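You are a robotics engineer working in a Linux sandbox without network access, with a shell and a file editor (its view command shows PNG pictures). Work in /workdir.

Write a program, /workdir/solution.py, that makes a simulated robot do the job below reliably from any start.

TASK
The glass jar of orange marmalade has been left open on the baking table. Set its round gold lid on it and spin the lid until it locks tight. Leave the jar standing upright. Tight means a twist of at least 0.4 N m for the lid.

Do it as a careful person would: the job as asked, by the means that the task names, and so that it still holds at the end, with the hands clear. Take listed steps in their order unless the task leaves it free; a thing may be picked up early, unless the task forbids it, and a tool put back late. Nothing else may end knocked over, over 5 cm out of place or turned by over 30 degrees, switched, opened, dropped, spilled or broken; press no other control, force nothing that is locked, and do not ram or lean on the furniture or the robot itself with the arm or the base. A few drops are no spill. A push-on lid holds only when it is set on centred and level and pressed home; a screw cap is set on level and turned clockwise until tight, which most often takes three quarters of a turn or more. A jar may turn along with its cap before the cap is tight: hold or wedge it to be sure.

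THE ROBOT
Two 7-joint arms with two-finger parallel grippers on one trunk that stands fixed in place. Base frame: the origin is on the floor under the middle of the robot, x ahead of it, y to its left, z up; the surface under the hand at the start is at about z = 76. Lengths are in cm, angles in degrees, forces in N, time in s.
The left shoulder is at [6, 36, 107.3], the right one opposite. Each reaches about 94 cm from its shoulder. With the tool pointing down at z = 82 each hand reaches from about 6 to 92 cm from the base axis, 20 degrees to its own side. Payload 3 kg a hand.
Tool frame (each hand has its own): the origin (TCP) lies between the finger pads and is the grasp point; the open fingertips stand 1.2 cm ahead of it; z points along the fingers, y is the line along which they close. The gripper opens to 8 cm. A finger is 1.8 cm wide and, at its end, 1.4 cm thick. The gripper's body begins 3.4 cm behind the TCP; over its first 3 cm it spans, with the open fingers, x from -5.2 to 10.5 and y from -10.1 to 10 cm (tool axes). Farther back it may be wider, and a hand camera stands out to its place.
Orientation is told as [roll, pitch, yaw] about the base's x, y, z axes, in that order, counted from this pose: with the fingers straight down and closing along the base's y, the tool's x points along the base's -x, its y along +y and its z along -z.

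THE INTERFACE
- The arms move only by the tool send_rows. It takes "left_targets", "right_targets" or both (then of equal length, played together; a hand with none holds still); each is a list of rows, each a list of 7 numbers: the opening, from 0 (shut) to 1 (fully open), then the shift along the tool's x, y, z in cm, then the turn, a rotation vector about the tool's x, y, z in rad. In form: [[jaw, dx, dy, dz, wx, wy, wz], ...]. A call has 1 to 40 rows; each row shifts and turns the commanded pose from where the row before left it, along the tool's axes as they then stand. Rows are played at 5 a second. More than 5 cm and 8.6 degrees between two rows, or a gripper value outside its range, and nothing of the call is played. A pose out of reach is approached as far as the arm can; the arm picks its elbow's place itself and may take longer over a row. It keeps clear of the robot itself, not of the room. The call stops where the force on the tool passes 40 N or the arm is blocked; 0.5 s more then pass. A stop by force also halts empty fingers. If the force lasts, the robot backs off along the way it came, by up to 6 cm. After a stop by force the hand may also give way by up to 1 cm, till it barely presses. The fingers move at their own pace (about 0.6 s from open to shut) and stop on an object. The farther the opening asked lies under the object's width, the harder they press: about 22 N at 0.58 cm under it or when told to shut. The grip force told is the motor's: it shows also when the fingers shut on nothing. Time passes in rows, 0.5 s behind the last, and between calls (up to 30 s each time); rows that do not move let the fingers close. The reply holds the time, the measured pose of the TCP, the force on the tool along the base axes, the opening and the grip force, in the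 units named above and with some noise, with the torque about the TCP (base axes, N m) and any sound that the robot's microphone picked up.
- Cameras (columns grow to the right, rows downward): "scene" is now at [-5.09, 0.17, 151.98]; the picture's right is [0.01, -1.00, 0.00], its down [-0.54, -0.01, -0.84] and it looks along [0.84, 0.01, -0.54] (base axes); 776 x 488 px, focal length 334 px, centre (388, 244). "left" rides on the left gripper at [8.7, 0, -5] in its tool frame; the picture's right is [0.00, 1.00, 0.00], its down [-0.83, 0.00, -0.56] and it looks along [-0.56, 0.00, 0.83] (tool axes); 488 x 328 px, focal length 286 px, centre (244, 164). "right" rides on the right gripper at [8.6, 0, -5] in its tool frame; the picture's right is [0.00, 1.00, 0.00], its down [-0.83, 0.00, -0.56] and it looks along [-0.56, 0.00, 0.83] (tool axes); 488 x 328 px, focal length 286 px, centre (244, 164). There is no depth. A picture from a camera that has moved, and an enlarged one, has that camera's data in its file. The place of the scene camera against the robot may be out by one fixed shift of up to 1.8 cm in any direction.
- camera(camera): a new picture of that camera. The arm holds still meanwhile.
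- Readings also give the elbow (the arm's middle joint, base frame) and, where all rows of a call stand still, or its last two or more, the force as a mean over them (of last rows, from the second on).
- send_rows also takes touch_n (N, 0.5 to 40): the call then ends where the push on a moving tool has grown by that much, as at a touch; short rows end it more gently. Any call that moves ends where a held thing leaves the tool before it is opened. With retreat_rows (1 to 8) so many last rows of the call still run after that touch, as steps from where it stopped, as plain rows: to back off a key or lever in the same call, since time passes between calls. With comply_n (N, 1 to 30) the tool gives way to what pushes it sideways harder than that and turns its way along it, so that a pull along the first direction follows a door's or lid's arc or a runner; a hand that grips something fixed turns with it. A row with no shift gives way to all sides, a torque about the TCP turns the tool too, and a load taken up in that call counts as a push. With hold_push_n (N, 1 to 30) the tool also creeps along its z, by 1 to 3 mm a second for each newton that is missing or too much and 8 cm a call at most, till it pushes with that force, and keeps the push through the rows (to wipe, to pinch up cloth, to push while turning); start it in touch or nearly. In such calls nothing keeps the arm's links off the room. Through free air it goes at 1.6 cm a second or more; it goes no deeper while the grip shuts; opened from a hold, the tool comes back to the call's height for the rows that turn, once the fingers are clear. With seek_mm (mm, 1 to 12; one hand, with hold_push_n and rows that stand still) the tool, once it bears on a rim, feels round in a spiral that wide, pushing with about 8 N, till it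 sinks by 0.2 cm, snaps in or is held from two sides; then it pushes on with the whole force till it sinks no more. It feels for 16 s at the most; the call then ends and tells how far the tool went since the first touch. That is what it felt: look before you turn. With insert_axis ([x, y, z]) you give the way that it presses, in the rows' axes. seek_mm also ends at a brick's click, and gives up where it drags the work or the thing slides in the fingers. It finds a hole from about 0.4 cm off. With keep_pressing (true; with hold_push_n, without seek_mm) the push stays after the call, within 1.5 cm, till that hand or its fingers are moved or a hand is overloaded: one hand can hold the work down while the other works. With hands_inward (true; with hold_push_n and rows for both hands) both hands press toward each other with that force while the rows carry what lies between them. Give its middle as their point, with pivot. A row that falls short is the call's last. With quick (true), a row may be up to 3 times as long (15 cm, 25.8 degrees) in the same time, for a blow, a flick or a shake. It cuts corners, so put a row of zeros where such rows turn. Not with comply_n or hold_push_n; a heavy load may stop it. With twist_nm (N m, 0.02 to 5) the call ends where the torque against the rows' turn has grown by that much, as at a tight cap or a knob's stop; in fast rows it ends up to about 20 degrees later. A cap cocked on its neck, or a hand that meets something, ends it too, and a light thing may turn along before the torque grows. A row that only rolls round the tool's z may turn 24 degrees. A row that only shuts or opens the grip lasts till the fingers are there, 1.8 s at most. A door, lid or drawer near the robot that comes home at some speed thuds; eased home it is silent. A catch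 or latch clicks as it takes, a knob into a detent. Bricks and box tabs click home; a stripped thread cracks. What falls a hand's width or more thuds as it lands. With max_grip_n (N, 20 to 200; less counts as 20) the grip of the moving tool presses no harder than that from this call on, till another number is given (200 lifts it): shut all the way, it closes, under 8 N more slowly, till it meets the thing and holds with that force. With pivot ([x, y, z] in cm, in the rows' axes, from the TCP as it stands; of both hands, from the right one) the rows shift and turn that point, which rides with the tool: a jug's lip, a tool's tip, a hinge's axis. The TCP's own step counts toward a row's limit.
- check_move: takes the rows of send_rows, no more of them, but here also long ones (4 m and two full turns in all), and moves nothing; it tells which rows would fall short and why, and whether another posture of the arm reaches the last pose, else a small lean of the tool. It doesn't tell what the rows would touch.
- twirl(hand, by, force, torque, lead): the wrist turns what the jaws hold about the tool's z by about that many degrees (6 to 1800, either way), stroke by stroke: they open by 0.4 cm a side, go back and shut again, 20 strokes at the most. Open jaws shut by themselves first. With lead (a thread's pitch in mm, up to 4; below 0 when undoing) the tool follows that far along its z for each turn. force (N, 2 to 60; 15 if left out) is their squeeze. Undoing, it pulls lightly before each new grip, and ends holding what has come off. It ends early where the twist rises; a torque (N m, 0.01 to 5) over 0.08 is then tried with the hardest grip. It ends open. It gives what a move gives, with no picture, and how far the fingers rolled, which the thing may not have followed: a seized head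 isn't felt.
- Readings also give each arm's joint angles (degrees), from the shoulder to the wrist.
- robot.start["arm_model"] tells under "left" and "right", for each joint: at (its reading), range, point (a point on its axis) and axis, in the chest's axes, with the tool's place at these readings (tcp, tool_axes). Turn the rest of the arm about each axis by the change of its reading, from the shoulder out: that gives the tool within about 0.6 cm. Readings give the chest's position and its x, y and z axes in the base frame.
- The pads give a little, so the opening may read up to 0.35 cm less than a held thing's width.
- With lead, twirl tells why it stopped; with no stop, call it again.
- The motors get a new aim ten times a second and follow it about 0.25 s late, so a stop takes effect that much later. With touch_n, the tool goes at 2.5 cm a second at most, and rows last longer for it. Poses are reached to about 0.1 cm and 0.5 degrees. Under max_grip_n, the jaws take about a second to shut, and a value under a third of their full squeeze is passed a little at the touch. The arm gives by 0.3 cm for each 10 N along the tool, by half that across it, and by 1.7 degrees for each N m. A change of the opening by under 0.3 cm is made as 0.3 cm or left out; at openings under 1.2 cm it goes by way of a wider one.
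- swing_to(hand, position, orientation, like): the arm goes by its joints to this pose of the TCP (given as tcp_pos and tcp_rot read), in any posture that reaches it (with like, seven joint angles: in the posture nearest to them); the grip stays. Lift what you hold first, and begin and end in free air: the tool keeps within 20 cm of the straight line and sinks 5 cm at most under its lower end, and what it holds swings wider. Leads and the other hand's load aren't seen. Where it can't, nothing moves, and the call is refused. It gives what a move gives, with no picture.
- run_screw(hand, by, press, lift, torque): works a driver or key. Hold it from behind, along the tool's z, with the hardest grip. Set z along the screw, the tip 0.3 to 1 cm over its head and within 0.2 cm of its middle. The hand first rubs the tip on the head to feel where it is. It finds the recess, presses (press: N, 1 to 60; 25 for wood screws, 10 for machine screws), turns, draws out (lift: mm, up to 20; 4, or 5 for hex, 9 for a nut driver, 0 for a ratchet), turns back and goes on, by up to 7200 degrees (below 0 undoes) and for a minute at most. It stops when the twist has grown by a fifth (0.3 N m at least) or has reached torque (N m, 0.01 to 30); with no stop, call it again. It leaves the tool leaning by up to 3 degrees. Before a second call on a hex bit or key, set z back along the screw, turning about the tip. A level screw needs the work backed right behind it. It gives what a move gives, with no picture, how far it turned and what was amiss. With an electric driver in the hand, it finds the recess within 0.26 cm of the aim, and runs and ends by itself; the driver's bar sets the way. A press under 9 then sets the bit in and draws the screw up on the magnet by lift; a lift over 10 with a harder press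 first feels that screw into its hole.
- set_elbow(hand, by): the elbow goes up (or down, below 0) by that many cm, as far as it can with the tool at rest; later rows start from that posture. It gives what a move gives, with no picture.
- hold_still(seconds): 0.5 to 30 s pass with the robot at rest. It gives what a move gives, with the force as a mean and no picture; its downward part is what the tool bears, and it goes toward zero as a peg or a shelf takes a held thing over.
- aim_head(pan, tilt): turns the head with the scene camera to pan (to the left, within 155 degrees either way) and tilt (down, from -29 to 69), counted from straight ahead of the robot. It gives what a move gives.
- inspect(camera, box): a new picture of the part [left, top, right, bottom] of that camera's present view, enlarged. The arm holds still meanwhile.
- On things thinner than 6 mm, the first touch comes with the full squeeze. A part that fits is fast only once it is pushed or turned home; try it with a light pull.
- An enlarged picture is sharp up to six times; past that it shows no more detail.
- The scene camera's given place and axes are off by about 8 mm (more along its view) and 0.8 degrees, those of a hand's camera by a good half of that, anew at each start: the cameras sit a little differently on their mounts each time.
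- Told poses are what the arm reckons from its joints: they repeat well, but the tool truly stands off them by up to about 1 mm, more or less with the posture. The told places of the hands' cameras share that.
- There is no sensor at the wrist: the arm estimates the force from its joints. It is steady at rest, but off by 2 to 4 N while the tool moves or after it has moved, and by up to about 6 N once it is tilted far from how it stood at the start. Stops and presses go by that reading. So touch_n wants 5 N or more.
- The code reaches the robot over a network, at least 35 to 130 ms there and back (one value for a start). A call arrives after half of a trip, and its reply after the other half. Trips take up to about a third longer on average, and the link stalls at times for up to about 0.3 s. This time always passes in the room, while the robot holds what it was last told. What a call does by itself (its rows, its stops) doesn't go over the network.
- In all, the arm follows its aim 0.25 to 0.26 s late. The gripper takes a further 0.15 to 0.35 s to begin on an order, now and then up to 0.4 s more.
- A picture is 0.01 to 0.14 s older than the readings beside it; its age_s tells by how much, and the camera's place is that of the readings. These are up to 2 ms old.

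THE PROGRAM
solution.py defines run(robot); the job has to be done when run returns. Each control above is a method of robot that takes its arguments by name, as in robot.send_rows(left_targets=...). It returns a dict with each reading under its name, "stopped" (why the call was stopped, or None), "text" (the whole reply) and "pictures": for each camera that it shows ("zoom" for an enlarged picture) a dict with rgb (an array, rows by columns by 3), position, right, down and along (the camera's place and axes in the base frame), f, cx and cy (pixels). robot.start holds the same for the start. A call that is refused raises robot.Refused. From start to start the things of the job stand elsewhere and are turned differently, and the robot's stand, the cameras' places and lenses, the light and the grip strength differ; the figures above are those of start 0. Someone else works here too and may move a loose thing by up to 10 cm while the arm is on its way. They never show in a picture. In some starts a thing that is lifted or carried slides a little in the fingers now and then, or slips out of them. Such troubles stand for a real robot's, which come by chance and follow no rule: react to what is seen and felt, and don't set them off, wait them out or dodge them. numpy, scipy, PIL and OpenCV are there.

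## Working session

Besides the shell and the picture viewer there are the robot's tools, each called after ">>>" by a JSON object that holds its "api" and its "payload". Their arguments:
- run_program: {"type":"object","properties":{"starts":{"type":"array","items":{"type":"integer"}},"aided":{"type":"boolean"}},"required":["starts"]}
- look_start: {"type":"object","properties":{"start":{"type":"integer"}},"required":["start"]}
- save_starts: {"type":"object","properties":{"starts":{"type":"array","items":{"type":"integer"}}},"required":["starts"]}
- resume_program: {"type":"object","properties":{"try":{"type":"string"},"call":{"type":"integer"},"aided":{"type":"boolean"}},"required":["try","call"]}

Start 0 reads:
t: 0.0
left_tcp_pos: [63.38, 13.57, 99.96]
left_tcp_rot: [0.0, -0.1, -0.1]
left_wrist_force: [0.0, 0.0, 0.0]
left_ft_torque: [0.0, 0.0, 0.0]
left_finger_gap: 8.0
left_grip_force: 0.1
left_joint angles: [16.4, 15.6, 5.3, 108.8, -1.7, 55.6, 22.4]
left_elbow: [21.52, 30.61, 135.5]
right_tcp_pos: [55.26, -26.63, 108.17]
right_tcp_rot: [0.0, 0.0, 0.0]
right_wrist_force: [0.0, 0.0, 0.0]
right_ft_torque: [0.0, 0.0, 0.0]
right_finger_gap: 8.0
right_grip_force: 0.1
right_joint angles: [5.5, -8.3, 5.1, 126.5, 0.8, 61.7, 10.2]
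right_elbow: [9.39, -34.9, 139.8]
chest position: [0.0, -0.0, 107.31]
chest axes: [[1.0, -0.0002, 0.0], [0.0002, 1.0, 0.0], [0.0, 0.0, 1.0]]
head pan, tilt: [0.8, 32.8]
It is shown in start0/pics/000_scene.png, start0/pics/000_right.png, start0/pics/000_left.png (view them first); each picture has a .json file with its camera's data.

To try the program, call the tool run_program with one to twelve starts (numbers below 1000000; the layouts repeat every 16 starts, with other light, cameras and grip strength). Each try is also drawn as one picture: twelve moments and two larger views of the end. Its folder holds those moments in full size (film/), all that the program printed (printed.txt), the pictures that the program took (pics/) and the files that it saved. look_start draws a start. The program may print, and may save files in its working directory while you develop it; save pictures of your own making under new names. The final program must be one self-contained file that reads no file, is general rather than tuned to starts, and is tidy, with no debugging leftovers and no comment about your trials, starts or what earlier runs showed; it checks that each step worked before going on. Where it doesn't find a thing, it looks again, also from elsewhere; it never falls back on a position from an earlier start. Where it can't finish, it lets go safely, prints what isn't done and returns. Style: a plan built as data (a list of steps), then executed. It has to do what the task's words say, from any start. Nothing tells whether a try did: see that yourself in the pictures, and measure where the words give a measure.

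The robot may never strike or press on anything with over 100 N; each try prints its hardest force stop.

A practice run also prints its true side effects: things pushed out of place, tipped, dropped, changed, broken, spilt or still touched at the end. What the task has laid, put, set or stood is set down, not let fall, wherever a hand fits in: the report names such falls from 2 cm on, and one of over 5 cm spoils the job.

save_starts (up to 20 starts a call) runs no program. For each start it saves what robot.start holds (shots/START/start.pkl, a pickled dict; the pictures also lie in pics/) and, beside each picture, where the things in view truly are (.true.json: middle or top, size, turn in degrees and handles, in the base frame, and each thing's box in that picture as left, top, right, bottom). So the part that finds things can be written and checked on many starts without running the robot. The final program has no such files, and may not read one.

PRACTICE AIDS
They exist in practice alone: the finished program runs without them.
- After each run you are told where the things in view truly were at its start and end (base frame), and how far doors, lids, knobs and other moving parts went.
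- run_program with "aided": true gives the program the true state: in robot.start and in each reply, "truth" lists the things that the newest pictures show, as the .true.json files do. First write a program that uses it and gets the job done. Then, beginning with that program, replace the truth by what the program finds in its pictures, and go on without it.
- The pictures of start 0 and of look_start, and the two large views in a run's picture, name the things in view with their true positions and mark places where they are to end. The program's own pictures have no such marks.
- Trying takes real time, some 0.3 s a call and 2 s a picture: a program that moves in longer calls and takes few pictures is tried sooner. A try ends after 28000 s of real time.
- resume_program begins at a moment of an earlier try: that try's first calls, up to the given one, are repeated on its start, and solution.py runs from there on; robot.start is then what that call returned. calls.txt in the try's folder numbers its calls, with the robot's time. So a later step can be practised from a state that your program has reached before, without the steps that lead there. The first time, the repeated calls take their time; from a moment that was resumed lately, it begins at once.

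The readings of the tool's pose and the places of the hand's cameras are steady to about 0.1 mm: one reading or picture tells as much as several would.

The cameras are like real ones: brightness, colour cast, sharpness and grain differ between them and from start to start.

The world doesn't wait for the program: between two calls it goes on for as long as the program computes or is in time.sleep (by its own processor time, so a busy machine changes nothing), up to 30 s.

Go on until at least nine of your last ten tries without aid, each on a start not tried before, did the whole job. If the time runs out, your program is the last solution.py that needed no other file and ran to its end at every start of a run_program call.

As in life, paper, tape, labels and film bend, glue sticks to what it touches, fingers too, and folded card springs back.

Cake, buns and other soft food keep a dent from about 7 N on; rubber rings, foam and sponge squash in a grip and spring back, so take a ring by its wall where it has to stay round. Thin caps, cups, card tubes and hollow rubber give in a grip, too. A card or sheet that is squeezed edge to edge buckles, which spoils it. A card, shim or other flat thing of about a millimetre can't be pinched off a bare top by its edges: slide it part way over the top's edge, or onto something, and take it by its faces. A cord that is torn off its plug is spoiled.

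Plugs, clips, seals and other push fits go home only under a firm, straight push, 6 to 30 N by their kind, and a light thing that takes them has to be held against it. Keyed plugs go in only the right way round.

```bash
cd /workdir; ls -laR . | head -50; cat start0/pics/*.json; nproc; python3 -c "import cv2, scipy, numpy; print(cv2.__version__, scipy.__version__, numpy.__version__)"
```

```text
.:
total 16
drwxr-xr-x  4 agent agent 4096 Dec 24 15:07 .
drwxr-xr-x 22 root  root  4096 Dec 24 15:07 ..
drwxr-xr-x  2 agent agent 4096 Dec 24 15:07 pics
drwxr-xr-x  3 agent agent 4096 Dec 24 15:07 start0

./pics:
total 8
drwxr-xr-x 2 agent agent 4096 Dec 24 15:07 .
drwxr-xr-x 4 agent agent 4096 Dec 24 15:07 ..

./start0:
total 12
drwxr-xr-x 3 agent agent 4096 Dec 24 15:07 .
drwxr-xr-x 4 agent agent 4096 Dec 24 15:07 ..
drwxr-xr-x 2 agent agent 4096 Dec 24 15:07 pics

./start0/pics:
total 896
drwxr-xr-x 2 agent agent   4096 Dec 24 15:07 .
drwxr-xr-x 3 agent agent   4096 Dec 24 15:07 ..
-rw-r--r-- 1 agent agent    193 Jan  1  1970 000_left.json
-rw-r--r-- 1 agent agent 196021 Jan  1  1970 000_left.png
-rw-r--r-- 1 agent agent    194 Jan  1  1970 000_right.json
-rw-r--r-- 1 agent agent 208809 Jan  1  1970 000_right.png
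-rw-r--r-- 1 agent agent    195 Jan  1  1970 000_scene.json
-rw-r--r-- 1 agent agent 490136 Jan  1  1970 000_scene.png
{"position": [54.72, 13.53, 104.97], "right": [0.0018, 1.0, 0.0001], "down": [0.8257, -0.0016, 0.5641], "along": [0.5641, -0.001, -0.8257], "f": 285.6, "cx": 244.0, "cy": 164.0, "age_s": 0.102}{"position": [46.66, -26.65, 113.28], "right": [0.0011, 1.0, 0.0003], "down": [0.8257, -0.001, 0.5642], "along": [0.5642, -0.0004, -0.8257], "f": 285.6, "cx": 244.0, "cy": 164.0, "age_s": 0.114}{"position": [-5.09, 0.17, 151.98], "right": [0.0145, -0.9999, 0.0], "down": [-0.5416, -0.0079, -0.8406], "along": [0.8405, 0.0122, -0.5417], "f": 334.1, "cx": 388.0, "cy": 244.0, "age_s": 0.112}2
4.12.0 1.16.1 2.3.5
```

View /workdir/start0/pics/000_scene.png

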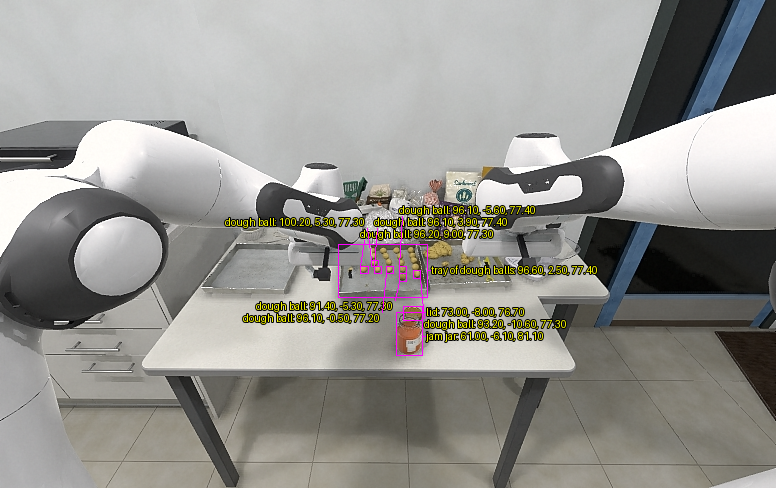

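View /workdir/start0/pics/000_left.png

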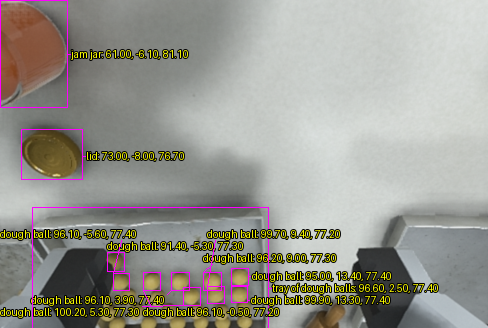

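View /workdir/start0/pics/000_right.png

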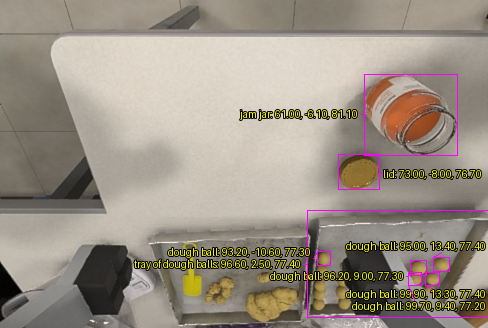

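>>> {"api": "save_starts", "payload": {"starts": [0,1,2,3,4,5,6,7,8,9,10,11,12,13,14,15]}}

```text
shots/0: start.pkl, pics/000_scene.true.json, pics/000_right.true.json, pics/000_left.true.json
shots/1: start.pkl, pics/000_scene.true.json, pics/000_right.true.json, pics/000_left.true.json
shots/2: start.pkl, pics/000_scene.true.json, pics/000_right.true.json, pics/000_left.true.json
shots/3: start.pkl, pics/000_scene.true.json, pics/000_right.true.json, pics/000_left.true.json
shots/4: start.pkl, pics/000_scene.true.json, pics/000_right.true.json, pics/000_left.true.json
shots/5: start.pkl, pics/000_scene.true.json, pics/000_right.true.json, pics/000_left.true.json
shots/6: start.pkl, pics/000_scene.true.json, pics/000_right.true.json, pics/000_left.true.json
shots/7: start.pkl, pics/000_scene.true.json, pics/000_right.true.json, pics/000_left.true.json
shots/8: start.pkl, pics/000_scene.true.json, pics/000_right.true.json, pics/000_left.true.json
shots/9: start.pkl, pics/000_scene.true.json, pics/000_right.true.json, pics/000_left.true.json
shots/10: start.pkl, pics/000_scene.true.json, pics/000_right.true.json, pics/000_left.true.json
shots/11: start.pkl, pics/000_scene.true.json, pics/000_right.true.json, pics/000_left.true.json
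shots/12: start.pkl, pics/000_scene.true.json, pics/000_right.true.json, pics/000_left.true.json
shots/13: start.pkl, pics/000_scene.true.json, pics/000_right.true.json, pics/000_left.true.json
shots/14: start.pkl, pics/000_scene.true.json, pics/000_right.true.json, pics/000_left.true.json
shots/15: start.pkl, pics/000_scene.true.json, pics/000_right.true.json, pics/000_left.true.json
```

```bash
cd /workdir; ls shots/0 shots/0/pics; cat shots/0/pics/000_scene.true.json | head -c 2500; echo; python3 -c "
import pickle, json
s=pickle.load(open('shots/0/start.pkl','rb'))
for k,v in s.items():
    if k=='pictures':
        for c,p in v.items(): print(c,{a:(b if a!='rgb' else b.shape) for a,b in p.items()})
    else: print(k,repr(v))
"
```

```text
shots/0:
pics
start.pkl

shots/0/pics:
000_left.json
000_left.png
000_left.true.json
000_right.json
000_right.png
000_right.true.json
000_scene.json
000_scene.png
000_scene.true.json
{"time_s": 0.0, "things": [{"name": "jam jar", "centre": [61.0, -6.1, 81.1], "size": [7.2, 7.2, 10.3], "yaw": 2.0, "tilt": 0, "foot_top_z": [76.0, 86.3], "box": [396, 312, 422, 355]}, {"name": "lid", "centre": [73.0, -8.0, 76.7], "size": [6.1, 6.1, 1.4], "yaw": -90.0, "tilt": 0, "foot_top_z": [76.0, 77.4], "box": [403, 306, 422, 320]}, {"name": "dough ball", "centre": [95.0, 13.4, 77.4], "corners": [[96.4, 13.6, 77.4], [95.4, 14.7, 77.5], [93.9, 13.1, 77.4], [94.9, 12.0, 77.5]], "top_z": 78.6}, {"name": "dough ball", "centre": [96.2, 9.0, 77.3], "corners": [[97.5, 9.3, 77.4], [95.9, 10.4, 77.4], [94.9, 8.7, 77.4], [96.5, 7.7, 77.4]], "top_z": 78.7, "box": [360, 266, 368, 273]}, {"name": "dough ball", "centre": [91.4, -5.3, 77.3], "corners": [[92.4, -4.6, 77.4], [91.1, -4.0, 77.5], [90.3, -6.0, 77.4], [91.7, -6.6, 77.5]], "top_z": 78.6, "box": [399, 273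, 406, 281]}, {"name": "dough ball", "centre": [96.1, 3.9, 77.4], "corners": [[97.4, 4.2, 77.5], [96.3, 5.2, 77.4], [94.7, 3.7, 77.5], [95.8, 2.7, 77.5]], "top_z": 78.6, "box": [374, 266, 381, 273]}, {"name": "tray of dough balls", "centre": [96.6, 2.5, 77.4], "size": [29.9, 29.5, 2.8], "yaw": -87.0, "tilt": 0, "foot_top_z": [76.0, 78.8], "box": [338, 244, 427, 297]}, {"name": "dough ball", "centre": [96.1, -0.5, 77.2], "corners": [[97.4, -0.9, 77.4], [96.9, 0.5, 77.3], [94.8, -0.1, 77.5], [96.2, -1.8, 77.3]], "top_z": 78.6, "box": [386, 266, 393, 273]}, {"name": "dough ball", "centre": [99.9, 13.3, 77.4], "corners": [[100.9, 12.8, 76.9], [100.5, 14.5, 77.4], [99.1, 14.2, 77.4], [99.3, 12.1, 77.4]], "top_z": 78.5}, {"name": "dough ball", "centre": [99.7, 9.4, 77.2], "corners": [[100.8, 8.7, 77.3], [99.9, 10.7, 77.4], [98.5, 9.2, 77.3], [99.4, 8.1, 77.5]], "top_z": 78.6}, {"name": "dough ball", "centre": [100.2, 5.3, 77.3], "corners": [[101.3, 5.7, 77.3], [99.7, 6.6, 77.4], [98.9, 5.0, 77.5], [100.5, 4.1, 77.4]], "top_z": 78.7, "box": [371, 260, 378, 266]}, {"name": "dough ball", "centre": [96.1, -5.6, 77.4], "corners": [[97.4, -5.4, 77.5], [96.1, -4.3, 77.4], [94.9, -5.5, 77.4], [96.2, -6.7, 77.3]], "top_z": 78.6, "box": [399, 266, 406, 273]}, {"name": "dough ball", "centre": [93.2, -10.6, 77.3], "corners": [[94.5, -10.5, 77.5], [93.5, -9.3, 77.4], [91.7, -10.7, 77.5], [93.3, -11.8, 76.9]], "top_z": 78.6, "box": [413, 270, 420, 278]}]}
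stopped None
text 't: 0.0\nleft_tcp_pos: [63.38, 13.57, 99.96]\nleft_tcp_rot: [0.0, -0.1, -0.1]\nleft_wrist_force: [0.0, 0.0, 0.0]\nleft_ft_torque: [0.0, 0.0, 0.0]\nleft_finger_gap: 8.0\nleft_grip_force: 0.1\nleft_joint angles: [16.4, 15.6, 5.3, 108.8, -1.7, 55.6, 22.4]\nleft_elbow: [21.52, 30.61, 135.5]\nright_tcp_pos: [55.26, -26.63, 108.17]\nright_tcp_rot: [0.0, 0.0, 0.0]\nright_wrist_force: [0.0, 0.0, 0.0]\nright_ft_torque: [0.0, 0.0, 0.0]\nright_finger_gap: 8.0\nright_grip_force: 0.1\nright_joint angles: [5.5, -8.3, 5.1, 126.5, 0.8, 61.7, 10.2]\nright_elbow: [9.39, -34.9, 139.8]\nchest position: [0.0, -0.0, 107.31]\nchest axes: [[1.0, -0.0002, 0.0], [0.0002, 1.0, 0.0], [0.0, 0.0, 1.0]]\nhead pan, tilt: [0.8, 32.8]'
t 0.0
left_tcp_pos [63.38, 13.57, 99.96]
left_tcp_rot [0.0, -0.1, -0.1]
left_wrist_force [0.0, 0.0, 0.0]
left_ft_torque [0.0, 0.0, 0.0]
left_finger_gap 8.0
left_grip_force 0.1
left_joint angles [16.4, 15.6, 5.3, 108.8, -1.7, 55.6, 22.4]
left_elbow [21.52, 30.61, 135.5]
right_tcp_pos [55.26, -26.63, 108.17]
right_tcp_rot [0.0, 0.0, 0.0]
right_wrist_force [0.0, 0.0, 0.0]
right_ft_torque [0.0, 0.0, 0.0]
right_finger_gap 8.0
right_grip_force 0.1
right_joint angles [5.5, -8.3, 5.1, 126.5, 0.8, 61.7, 10.2]
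right_elbow [9.39, -34.9, 139.8]
chest position [0.0, -0.0, 107.31]
chest axes [[1.0, -0.0002, 0.0], [0.0002, 1.0, 0.0], [0.0, 0.0, 1.0]]
head pan, tilt [0.8, 32.8]
scene {'position': array([ -5.09,   0.17, 151.98]), 'right': array([ 0.0145, -0.9999,  0.    ]), 'down': array([-0.5416, -0.0079, -0.8406]), 'along': array([ 0.8405,  0.0122, -0.5417]), 'f': 334.1, 'cx': 388.0, 'cy': 244.0, 'age_s': 0.112, 'rgb': (488, 776, 3)}
right {'position': array([ 46.66, -26.65, 113.28]), 'right': array([1.1e-03, 1.0e+00, 3.0e-04]), 'down': array([ 0.8257, -0.001 ,  0.5642]), 'along': array([ 5.642e-01, -4.000e-04, -8.257e-01]), 'f': 285.6, 'cx': 244.0, 'cy': 164.0, 'age_s': 0.114, 'rgb': (328, 488, 3)}
left {'position': array([ 54.72,  13.53, 104.97]), 'right': array([1.8e-03, 1.0e+00, 1.0e-04]), 'down': array([ 0.8257, -0.0016,  0.5641]), 'along': array([ 0.5641, -0.001 , -0.8257]), 'f': 285.6, 'cx': 244.0, 'cy': 164.0, 'age_s': 0.102, 'rgb': (328, 488, 3)}
arm_model {'left': {'at': [16.43, 15.63, 5.27, 108.78, -1.75, 55.62, 22.41], 'range': [[-164.0, 164.0], [-99.0, 99.0], [-164.0, 164.0], [6.0, 174.0], [-164.0, 164.0], [-33.0, 179.0], [-209.0, 119.0]], 'point': [[6.0, 36.0, 0.0], [6.0, 36.0, 0.0], [14.17, 33.59, 30.43], [21.54, 30.63, 28.22], [55.23, 16.95, 13.37], [55.23, 16.95, 13.37], [63.37, 13.59, 2.67]], 'axis': [[0.0, 0.0, -1.0], [0.2829, 0.9591, 0.0], [-0.2584, 0.0762, -0.963], [0.3666, 0.9301, -0.0247], [-0.763, 0.3157, 0.5641], [0.3826, 0.9239, 0.0004], [-0.0009, -0.0001, 1.0]], 'slides': [False, False, False, False, False, False, False], 'tcp': [63.38, 13.59, -7.33], 'tool_axes': [[-1.0, 0.0015, -0.0009], [0.0015, 1.0, 0.0001], [0.0009, 0.0001, -1.0]]}, 'right': {'at': [5.54, -8.35, 5.05, 126.55, 0.85, 61.72, 10.17], 'range': [[-164.0, 164.0], [-99.0, 99.0], [-164.0, 164.0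], [6.0, 174.0], [-164.0, 164.0], [-33.0, 179.0], [-209.0, 119.0]], 'point': [[6.0, -36.0, 0.0], [6.0, -36.0, 0.0], [1.43, -36.44, 31.27], [9.46, -34.94, 32.46], [46.58, -28.17, 21.56], [46.58, -28.17, 21.56], [55.25, -26.62, 10.87]], 'axis': [[0.0, 0.0, 1.0], [-0.0965, 0.9953, 0.0], [-0.1445, -0.014, 0.9894], [-0.1829, 0.9831, -0.0128], [0.8673, 0.1552, -0.473], [-0.176, 0.9844, 0.0003], [0.0008, 0.0004, -1.0]], 'slides': [False, False, False, False, False, False, False], 'tcp': [55.26, -26.61, 0.87], 'tool_axes': [[-1.0, 0.0006, -0.0008], [0.0006, 1.0, 0.0004], [0.0008, 0.0004, -1.0]]}}
```

```bash
cd /workdir; python3 -c "
import pickle, json
for i in range(16):
    s=pickle.load(open(f'shots/{i}/start.pkl','rb'))
    t=json.load(open(f'shots/{i}/pics/000_scene.true.json'))
    print(i, s['left_tcp_pos'], s['left_tcp_rot'], s['right_tcp_pos'], s['right_tcp_rot'], s['pictures']['scene']['position'])
    items = t if isinstance(t,list) else t.get('things',t)
    for it in items:
        if 'dough ball' != it.get('name'): print('    ',it)
"
```

```text
0 [63.38, 13.57, 99.96] [0.0, -0.1, -0.1] [55.26, -26.63, 108.17] [0.0, 0.0, 0.0] [ -5.09   0.17 151.98]
     {'name': 'jam jar', 'centre': [61.0, -6.1, 81.1], 'size': [7.2, 7.2, 10.3], 'yaw': 2.0, 'tilt': 0, 'foot_top_z': [76.0, 86.3], 'box': [396, 312, 422, 355]}
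     {'name': 'lid', 'centre': [73.0, -8.0, 76.7], 'size': [6.1, 6.1, 1.4], 'yaw': -90.0, 'tilt': 0, 'foot_top_z': [76.0, 77.4], 'box': [403, 306, 422, 320]}
     {'name': 'tray of dough balls', 'centre': [96.6, 2.5, 77.4], 'size': [29.9, 29.5, 2.8], 'yaw': -87.0, 'tilt': 0, 'foot_top_z': [76.0, 78.8], 'box': [338, 244, 427, 297]}
1 [45.8, 28.81, 110.09] [0.1, 0.0, 0.1] [40.81, -4.58, 107.83] [0.0, 0.0, 0.0] [ 74.67  20.31 167.98]
     {'name': 'jam jar', 'centre': [79.1, 31.9, 81.1], 'size': [7.2, 7.2, 10.3], 'yaw': 85.0, 'tilt': 0, 'foot_top_z': [76.0, 86.3], 'box': [379, 388, 422, 437]}
2 [59.2, 17.32, 103.97] [0.0, 0.1, -0.1] [51.89, -32.76, 102.39] [-0.2, 0.0, 0.2] [ 90.14  -8.1  161.03]
     {'name': 'jam jar', 'centre': [72.9, -1.4, 81.1], 'size': [7.2, 7.2, 10.3], 'yaw': 23.0, 'tilt': 0, 'foot_top_z': [76.0, 86.3], 'box': [415, 336, 479, 407]}
     {'name': 'lid', 'centre': [78.0, -13.0, 76.7], 'size': [6.1, 6.1, 1.4], 'yaw': -90.0, 'tilt': 0, 'foot_top_z': [76.0, 77.4], 'box': [326, 398, 376, 450]}
3 [45.41, 36.62, 104.9] [0.0, 0.0, 0.0] [47.91, -7.6, 104.06] [0.0, 0.0, 0.0] [ -5.69   0.34 150.66]
     {'name': 'jam jar', 'centre': [62.3, 24.4, 81.1], 'size': [7.2, 7.2, 10.3], 'yaw': 16.0, 'tilt': 0, 'foot_top_z': [76.0, 86.3], 'box': [289, 254, 319, 295]}
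     {'name': 'lid', 'centre': [73.0, -3.0, 76.7], 'size': [6.1, 6.1, 1.4], 'yaw': -90.0, 'tilt': 0, 'foot_top_z': [76.0, 77.4], 'box': [392, 254, 411, 270]}
4 [47.58, 28.0, 104.76] [0.0, 0.0, 0.0] [64.78, -22.34, 106.51] [0.0, 0.0, -0.1] [ 62.05  21.26 165.06]
     {'name': 'jam jar', 'centre': [57.4, 15.3, 81.1], 'size': [7.2, 7.2, 10.3], 'yaw': 128.0, 'tilt': 0, 'foot_top_z': [76.0, 86.3], 'box': [362, 345, 423, 409]}
     {'name': 'lid', 'centre': [73.0, -8.0, 76.7], 'size': [6.1, 6.1, 1.4], 'yaw': -90.0, 'tilt': 0, 'foot_top_z': [76.0, 77.4], 'box': [189, 246, 236, 292]}
5 [56.16, 25.73, 107.14] [0.0, 0.0, 0.0] [63.55, -26.85, 108.46] [0.0, 0.0, -0.1] [ 62.49   5.27 168.  ]
     {'name': 'jam jar', 'centre': [62.0, 11.0, 81.1], 'size': [7.2, 7.2, 10.3], 'yaw': 72.0, 'tilt': 0, 'foot_top_z': [76.0, 86.3], 'box': [380, 352, 439, 412]}
     {'name': 'lid', 'centre': [73.0, -13.0, 76.7], 'size': [6.1, 6.1, 1.4], 'yaw': -90.0, 'tilt': 0, 'foot_top_z': [76.0, 77.4], 'box': [199, 285, 246, 330]}
6 [47.92, 35.75, 103.54] [0.0, 0.0, 0.0] [48.04, -6.87, 102.77] [0.0, 0.0, 0.0] [ -6.3    0.93 149.68]
     {'name': 'jam jar', 'centre': [70.8, 23.6, 81.1], 'size': [7.2, 7.2, 10.3], 'yaw': -87.0, 'tilt': 0, 'foot_top_z': [76.0, 86.3], 'box': [312, 185, 342, 229]}
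     {'name': 'lid', 'centre': [73.0, -13.0, 76.7], 'size': [6.1, 6.1, 1.4], 'yaw': -90.0, 'tilt': 0, 'foot_top_z': [76.0, 77.4], 'box': [451, 217, 474, 231]}
7 [57.96, 23.2, 100.26] [0.0, 0.0, 0.0] [52.13, -20.85, 101.51] [0.0, -0.1, 0.0] [ 67.67  26.4  158.91]
     {'name': 'jam jar', 'centre': [75.0, 10.3, 81.1], 'size': [7.2, 7.2, 10.3], 'yaw': 160.0, 'tilt': 0, 'foot_top_z': [76.0, 86.3], 'box': [259, 319, 327, 390]}
     {'name': 'lid', 'centre': [73.0, -3.0, 76.7], 'size': [6.1, 6.1, 1.4], 'yaw': -90.0, 'tilt': 0, 'foot_top_z': [76.0, 77.4], 'box': [270, 233, 318, 280]}
8 [50.52, 36.57, 99.38] [0.0, 0.1, 0.0] [40.84, -4.09, 107.51] [0.0, 0.0, 0.0] [ 54.47   3.79 166.13]
     {'name': 'jam jar', 'centre': [59.8, 26.6, 81.1], 'size': [7.2, 7.2, 10.3], 'yaw': 147.0, 'tilt': 0, 'foot_top_z': [76.0, 86.3], 'box': [189, 138, 261, 199]}
     {'name': 'lid', 'centre': [68.0, -8.0, 76.7], 'size': [6.1, 6.1, 1.4], 'yaw': -90.0, 'tilt': 0, 'foot_top_z': [76.0, 77.4], 'box': [476, 85, 524, 133]}
9 [60.9, 20.79, 99.77] [0.0, -0.1, 0.0] [49.53, -24.15, 108.81] [0.0, 0.0, 0.0] [ 62.91  -7.63 164.92]
     {'name': 'jam jar', 'centre': [67.1, 4.3, 81.1], 'size': [7.2, 7.2, 10.3], 'yaw': 127.0, 'tilt': 0, 'foot_top_z': [76.0, 86.3], 'box': [439, 234, 503, 297]}
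     {'name': 'lid', 'centre': [73.0, -8.0, 76.7], 'size': [6.1, 6.1, 1.4], 'yaw': -90.0, 'tilt': 0, 'foot_top_z': [76.0, 77.4], 'box': [422, 349, 470, 398]}
10 [54.18, 19.7, 101.29] [0.0, 0.0, 0.1] [50.62, -21.88, 106.09] [0.0, 0.0, 0.0] [ -5.03  -1.33 152.37]
     {'name': 'jam jar', 'centre': [65.8, -1.8, 81.1], 'size': [7.2, 7.2, 10.3], 'yaw': -30.0, 'tilt': 0, 'foot_top_z': [76.0, 86.3], 'box': [351, 304, 375, 341]}
     {'name': 'lid', 'centre': [68.0, -13.0, 76.7], 'size': [6.1, 6.1, 1.4], 'yaw': -90.0, 'tilt': 0, 'foot_top_z': [76.0, 77.4], 'box': [388, 316, 406, 332]}
11 [57.11, 23.88, 104.31] [0.1, 0.1, -0.1] [52.1, -23.54, 101.18] [0.0, 0.0, 0.0] [ 80.94  -2.04 159.43]
     {'name': 'jam jar', 'centre': [67.8, 1.0, 81.1], 'size': [7.2, 7.2, 10.3], 'yaw': 170.0, 'tilt': 0, 'foot_top_z': [76.0, 86.3], 'box': [411, 349, 477, 419]}
     {'name': 'lid', 'centre': [73.0, -8.0, 76.7], 'size': [6.1, 6.1, 1.4], 'yaw': -90.0, 'tilt': 0, 'foot_top_z': [76.0, 77.4], 'box': [333, 384, 383, 436]}
12 [48.51, 23.28, 105.59] [0.1, 0.0, 0.0] [50.59, -18.19, 106.24] [0.0, 0.0, 0.0] [ 54.6    3.54 163.18]
     {'name': 'jam jar', 'centre': [56.2, 13.5, 81.1], 'size': [7.2, 7.2, 10.3], 'yaw': -142.0, 'tilt': 0, 'foot_top_z': [76.0, 86.3], 'box': [427, 320, 492, 385]}
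     {'name': 'lid', 'centre': [68.0, -8.0, 76.7], 'size': [6.1, 6.1, 1.4], 'yaw': -90.0, 'tilt': 0, 'foot_top_z': [76.0, 77.4], 'box': [237, 319, 286, 367]}
13 [66.75, 19.47, 99.96] [0.0, 0.0, 0.0] [53.82, -20.04, 103.73] [0.0, 0.0, 0.0] [-5.5400e+00  1.4000e-01  1.5093e+02]
     {'name': 'jam jar', 'centre': [64.9, 1.1, 81.1], 'size': [7.2, 7.2, 10.3], 'yaw': -55.0, 'tilt': 0, 'foot_top_z': [76.0, 86.3], 'box': [379, 258, 401, 293]}
     {'name': 'lid', 'centre': [78.0, -8.0, 76.7], 'size': [6.1, 6.1, 1.4], 'yaw': -90.0, 'tilt': 0, 'foot_top_z': [76.0, 77.4], 'box': [406, 254, 422, 266]}
14 [62.2, 30.6, 101.71] [0.0, 0.0, 0.0] [50.68, -12.21, 109.57] [0.0, 0.0, 0.0] [ 35.14  24.57 164.01]
     {'name': 'jam jar', 'centre': [55.3, 10.6, 81.1], 'size': [7.2, 7.2, 10.3], 'yaw': -156.0, 'tilt': 0, 'foot_top_z': [76.0, 86.3], 'box': [278, 323, 340, 392]}
     {'name': 'lid', 'centre': [68.0, -8.0, 76.7], 'size': [6.1, 6.1, 1.4], 'yaw': -90.0, 'tilt': 0, 'foot_top_z': [76.0, 77.4], 'box': [282, 196, 324, 236]}
     {'name': 'spare baking tray', 'centre': [92.5, 49.0, 77.4], 'size': [28.9, 28.9, 2.8], 'yaw': -92.0, 'tilt': 0, 'foot_top_z': [76.0, 78.8]}
15 [55.76, 27.73, 108.47] [0.0, 0.0, 0.0] [59.85, -23.69, 102.63] [0.0, 0.0, 0.0] [ 56.69 -19.02 163.82]
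     {'name': 'jam jar', 'centre': [64.7, 6.8, 81.1], 'size': [7.2, 7.2, 10.3], 'yaw': 65.0, 'tilt': 0, 'foot_top_z': [76.0, 86.3], 'box': [401, 213, 459, 283]}
     {'name': 'lid', 'centre': [78.0, -8.0, 76.7], 'size': [6.1, 6.1, 1.4], 'yaw': -90.0, 'tilt': 0, 'foot_top_z': [76.0, 77.4], 'box': [523, 328, 572, 376]}
```

```bash
cd /workdir; mkdir -p mine; cat > mont.py <<'E'
import pickle, sys, numpy as np, cv2
from PIL import Image
def load(i): return pickle.load(open(f'shots/{i}/start.pkl','rb'))
for g in range(4):
    ims=[]
    for i in range(4*g,4*g+4):
        s=load(i); a=s['pictures']['scene']['rgb'].copy()
        print(i,a.shape,s['pictures']['scene']['f'],s['pictures']['scene']['along'],s['head pan, tilt'] if 'head pan, tilt' in s else None, s['pictures']['left']['f'], s['pictures']['left']['rgb'].shape)
        a=cv2.resize(a,(776,488))
        cv2.putText(a,str(i),(10,30),0,1,(255,0,0),2)
        ims.append(a)
    Image.fromarray(np.vstack([np.hstack(ims[:2]),np.hstack(ims[2:])])).save(f'mine/scene{g}.png')
E
python3 mont.py
```

```text
0 (488, 776, 3) 334.1 [ 0.8405  0.0122 -0.5417] [0.8, 32.8] 285.6 (328, 488, 3)
1 (488, 776, 3) 482.3 [-0.1127 -0.1565 -0.9812] None 285.6 (328, 488, 3)
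2 (488, 776, 3) 670.4 [-0.3946  0.0124 -0.9188] None 285.6 (328, 488, 3)
3 (488, 776, 3) 345.6 [ 0.7696  0.0243 -0.638 ] [1.8, 39.6] 285.6 (328, 488, 3)
4 (488, 776, 3) 670.4 [-0.1206 -0.2586 -0.9584] None 285.6 (328, 488, 3)
5 (488, 776, 3) 670.4 [-0.101  -0.1043 -0.9894] None 285.6 (328, 488, 3)
6 (488, 776, 3) 388.1 [ 0.7035  0.0651 -0.7078] [5.3, 45.1] 285.6 (328, 488, 3)
7 (488, 776, 3) 670.4 [-0.0803 -0.3337 -0.9393] None 285.6 (328, 488, 3)
8 (488, 776, 3) 670.4 [-0.0228  0.0363 -0.9991] None 285.6 (328, 488, 3)
9 (488, 776, 3) 670.4 [-0.0746  0.0976 -0.9924] None 285.6 (328, 488, 3)
10 (488, 776, 3) 293.2 [ 0.8526 -0.0995 -0.513 ] [-6.6, 30.9] 285.6 (328, 488, 3)
11 (488, 776, 3) 670.4 [-0.3395 -0.0944 -0.9359] None 285.6 (328, 488, 3)
12 (488, 776, 3) 670.4 [-0.0672 -0.0399 -0.9969] None 285.6 (328, 488, 3)
13 (488, 776, 3) 295.4 [ 0.7853  0.0101 -0.619 ] [0.7, 38.2] 285.6 (328, 488, 3)
14 (488, 776, 3) 670.4 [ 0.1902 -0.3679 -0.9102] None 285.6 (328, 488, 3)
15 (488, 776, 3) 670.4 [ 0.0448  0.3013 -0.9525] None 285.6 (328, 488, 3)
```

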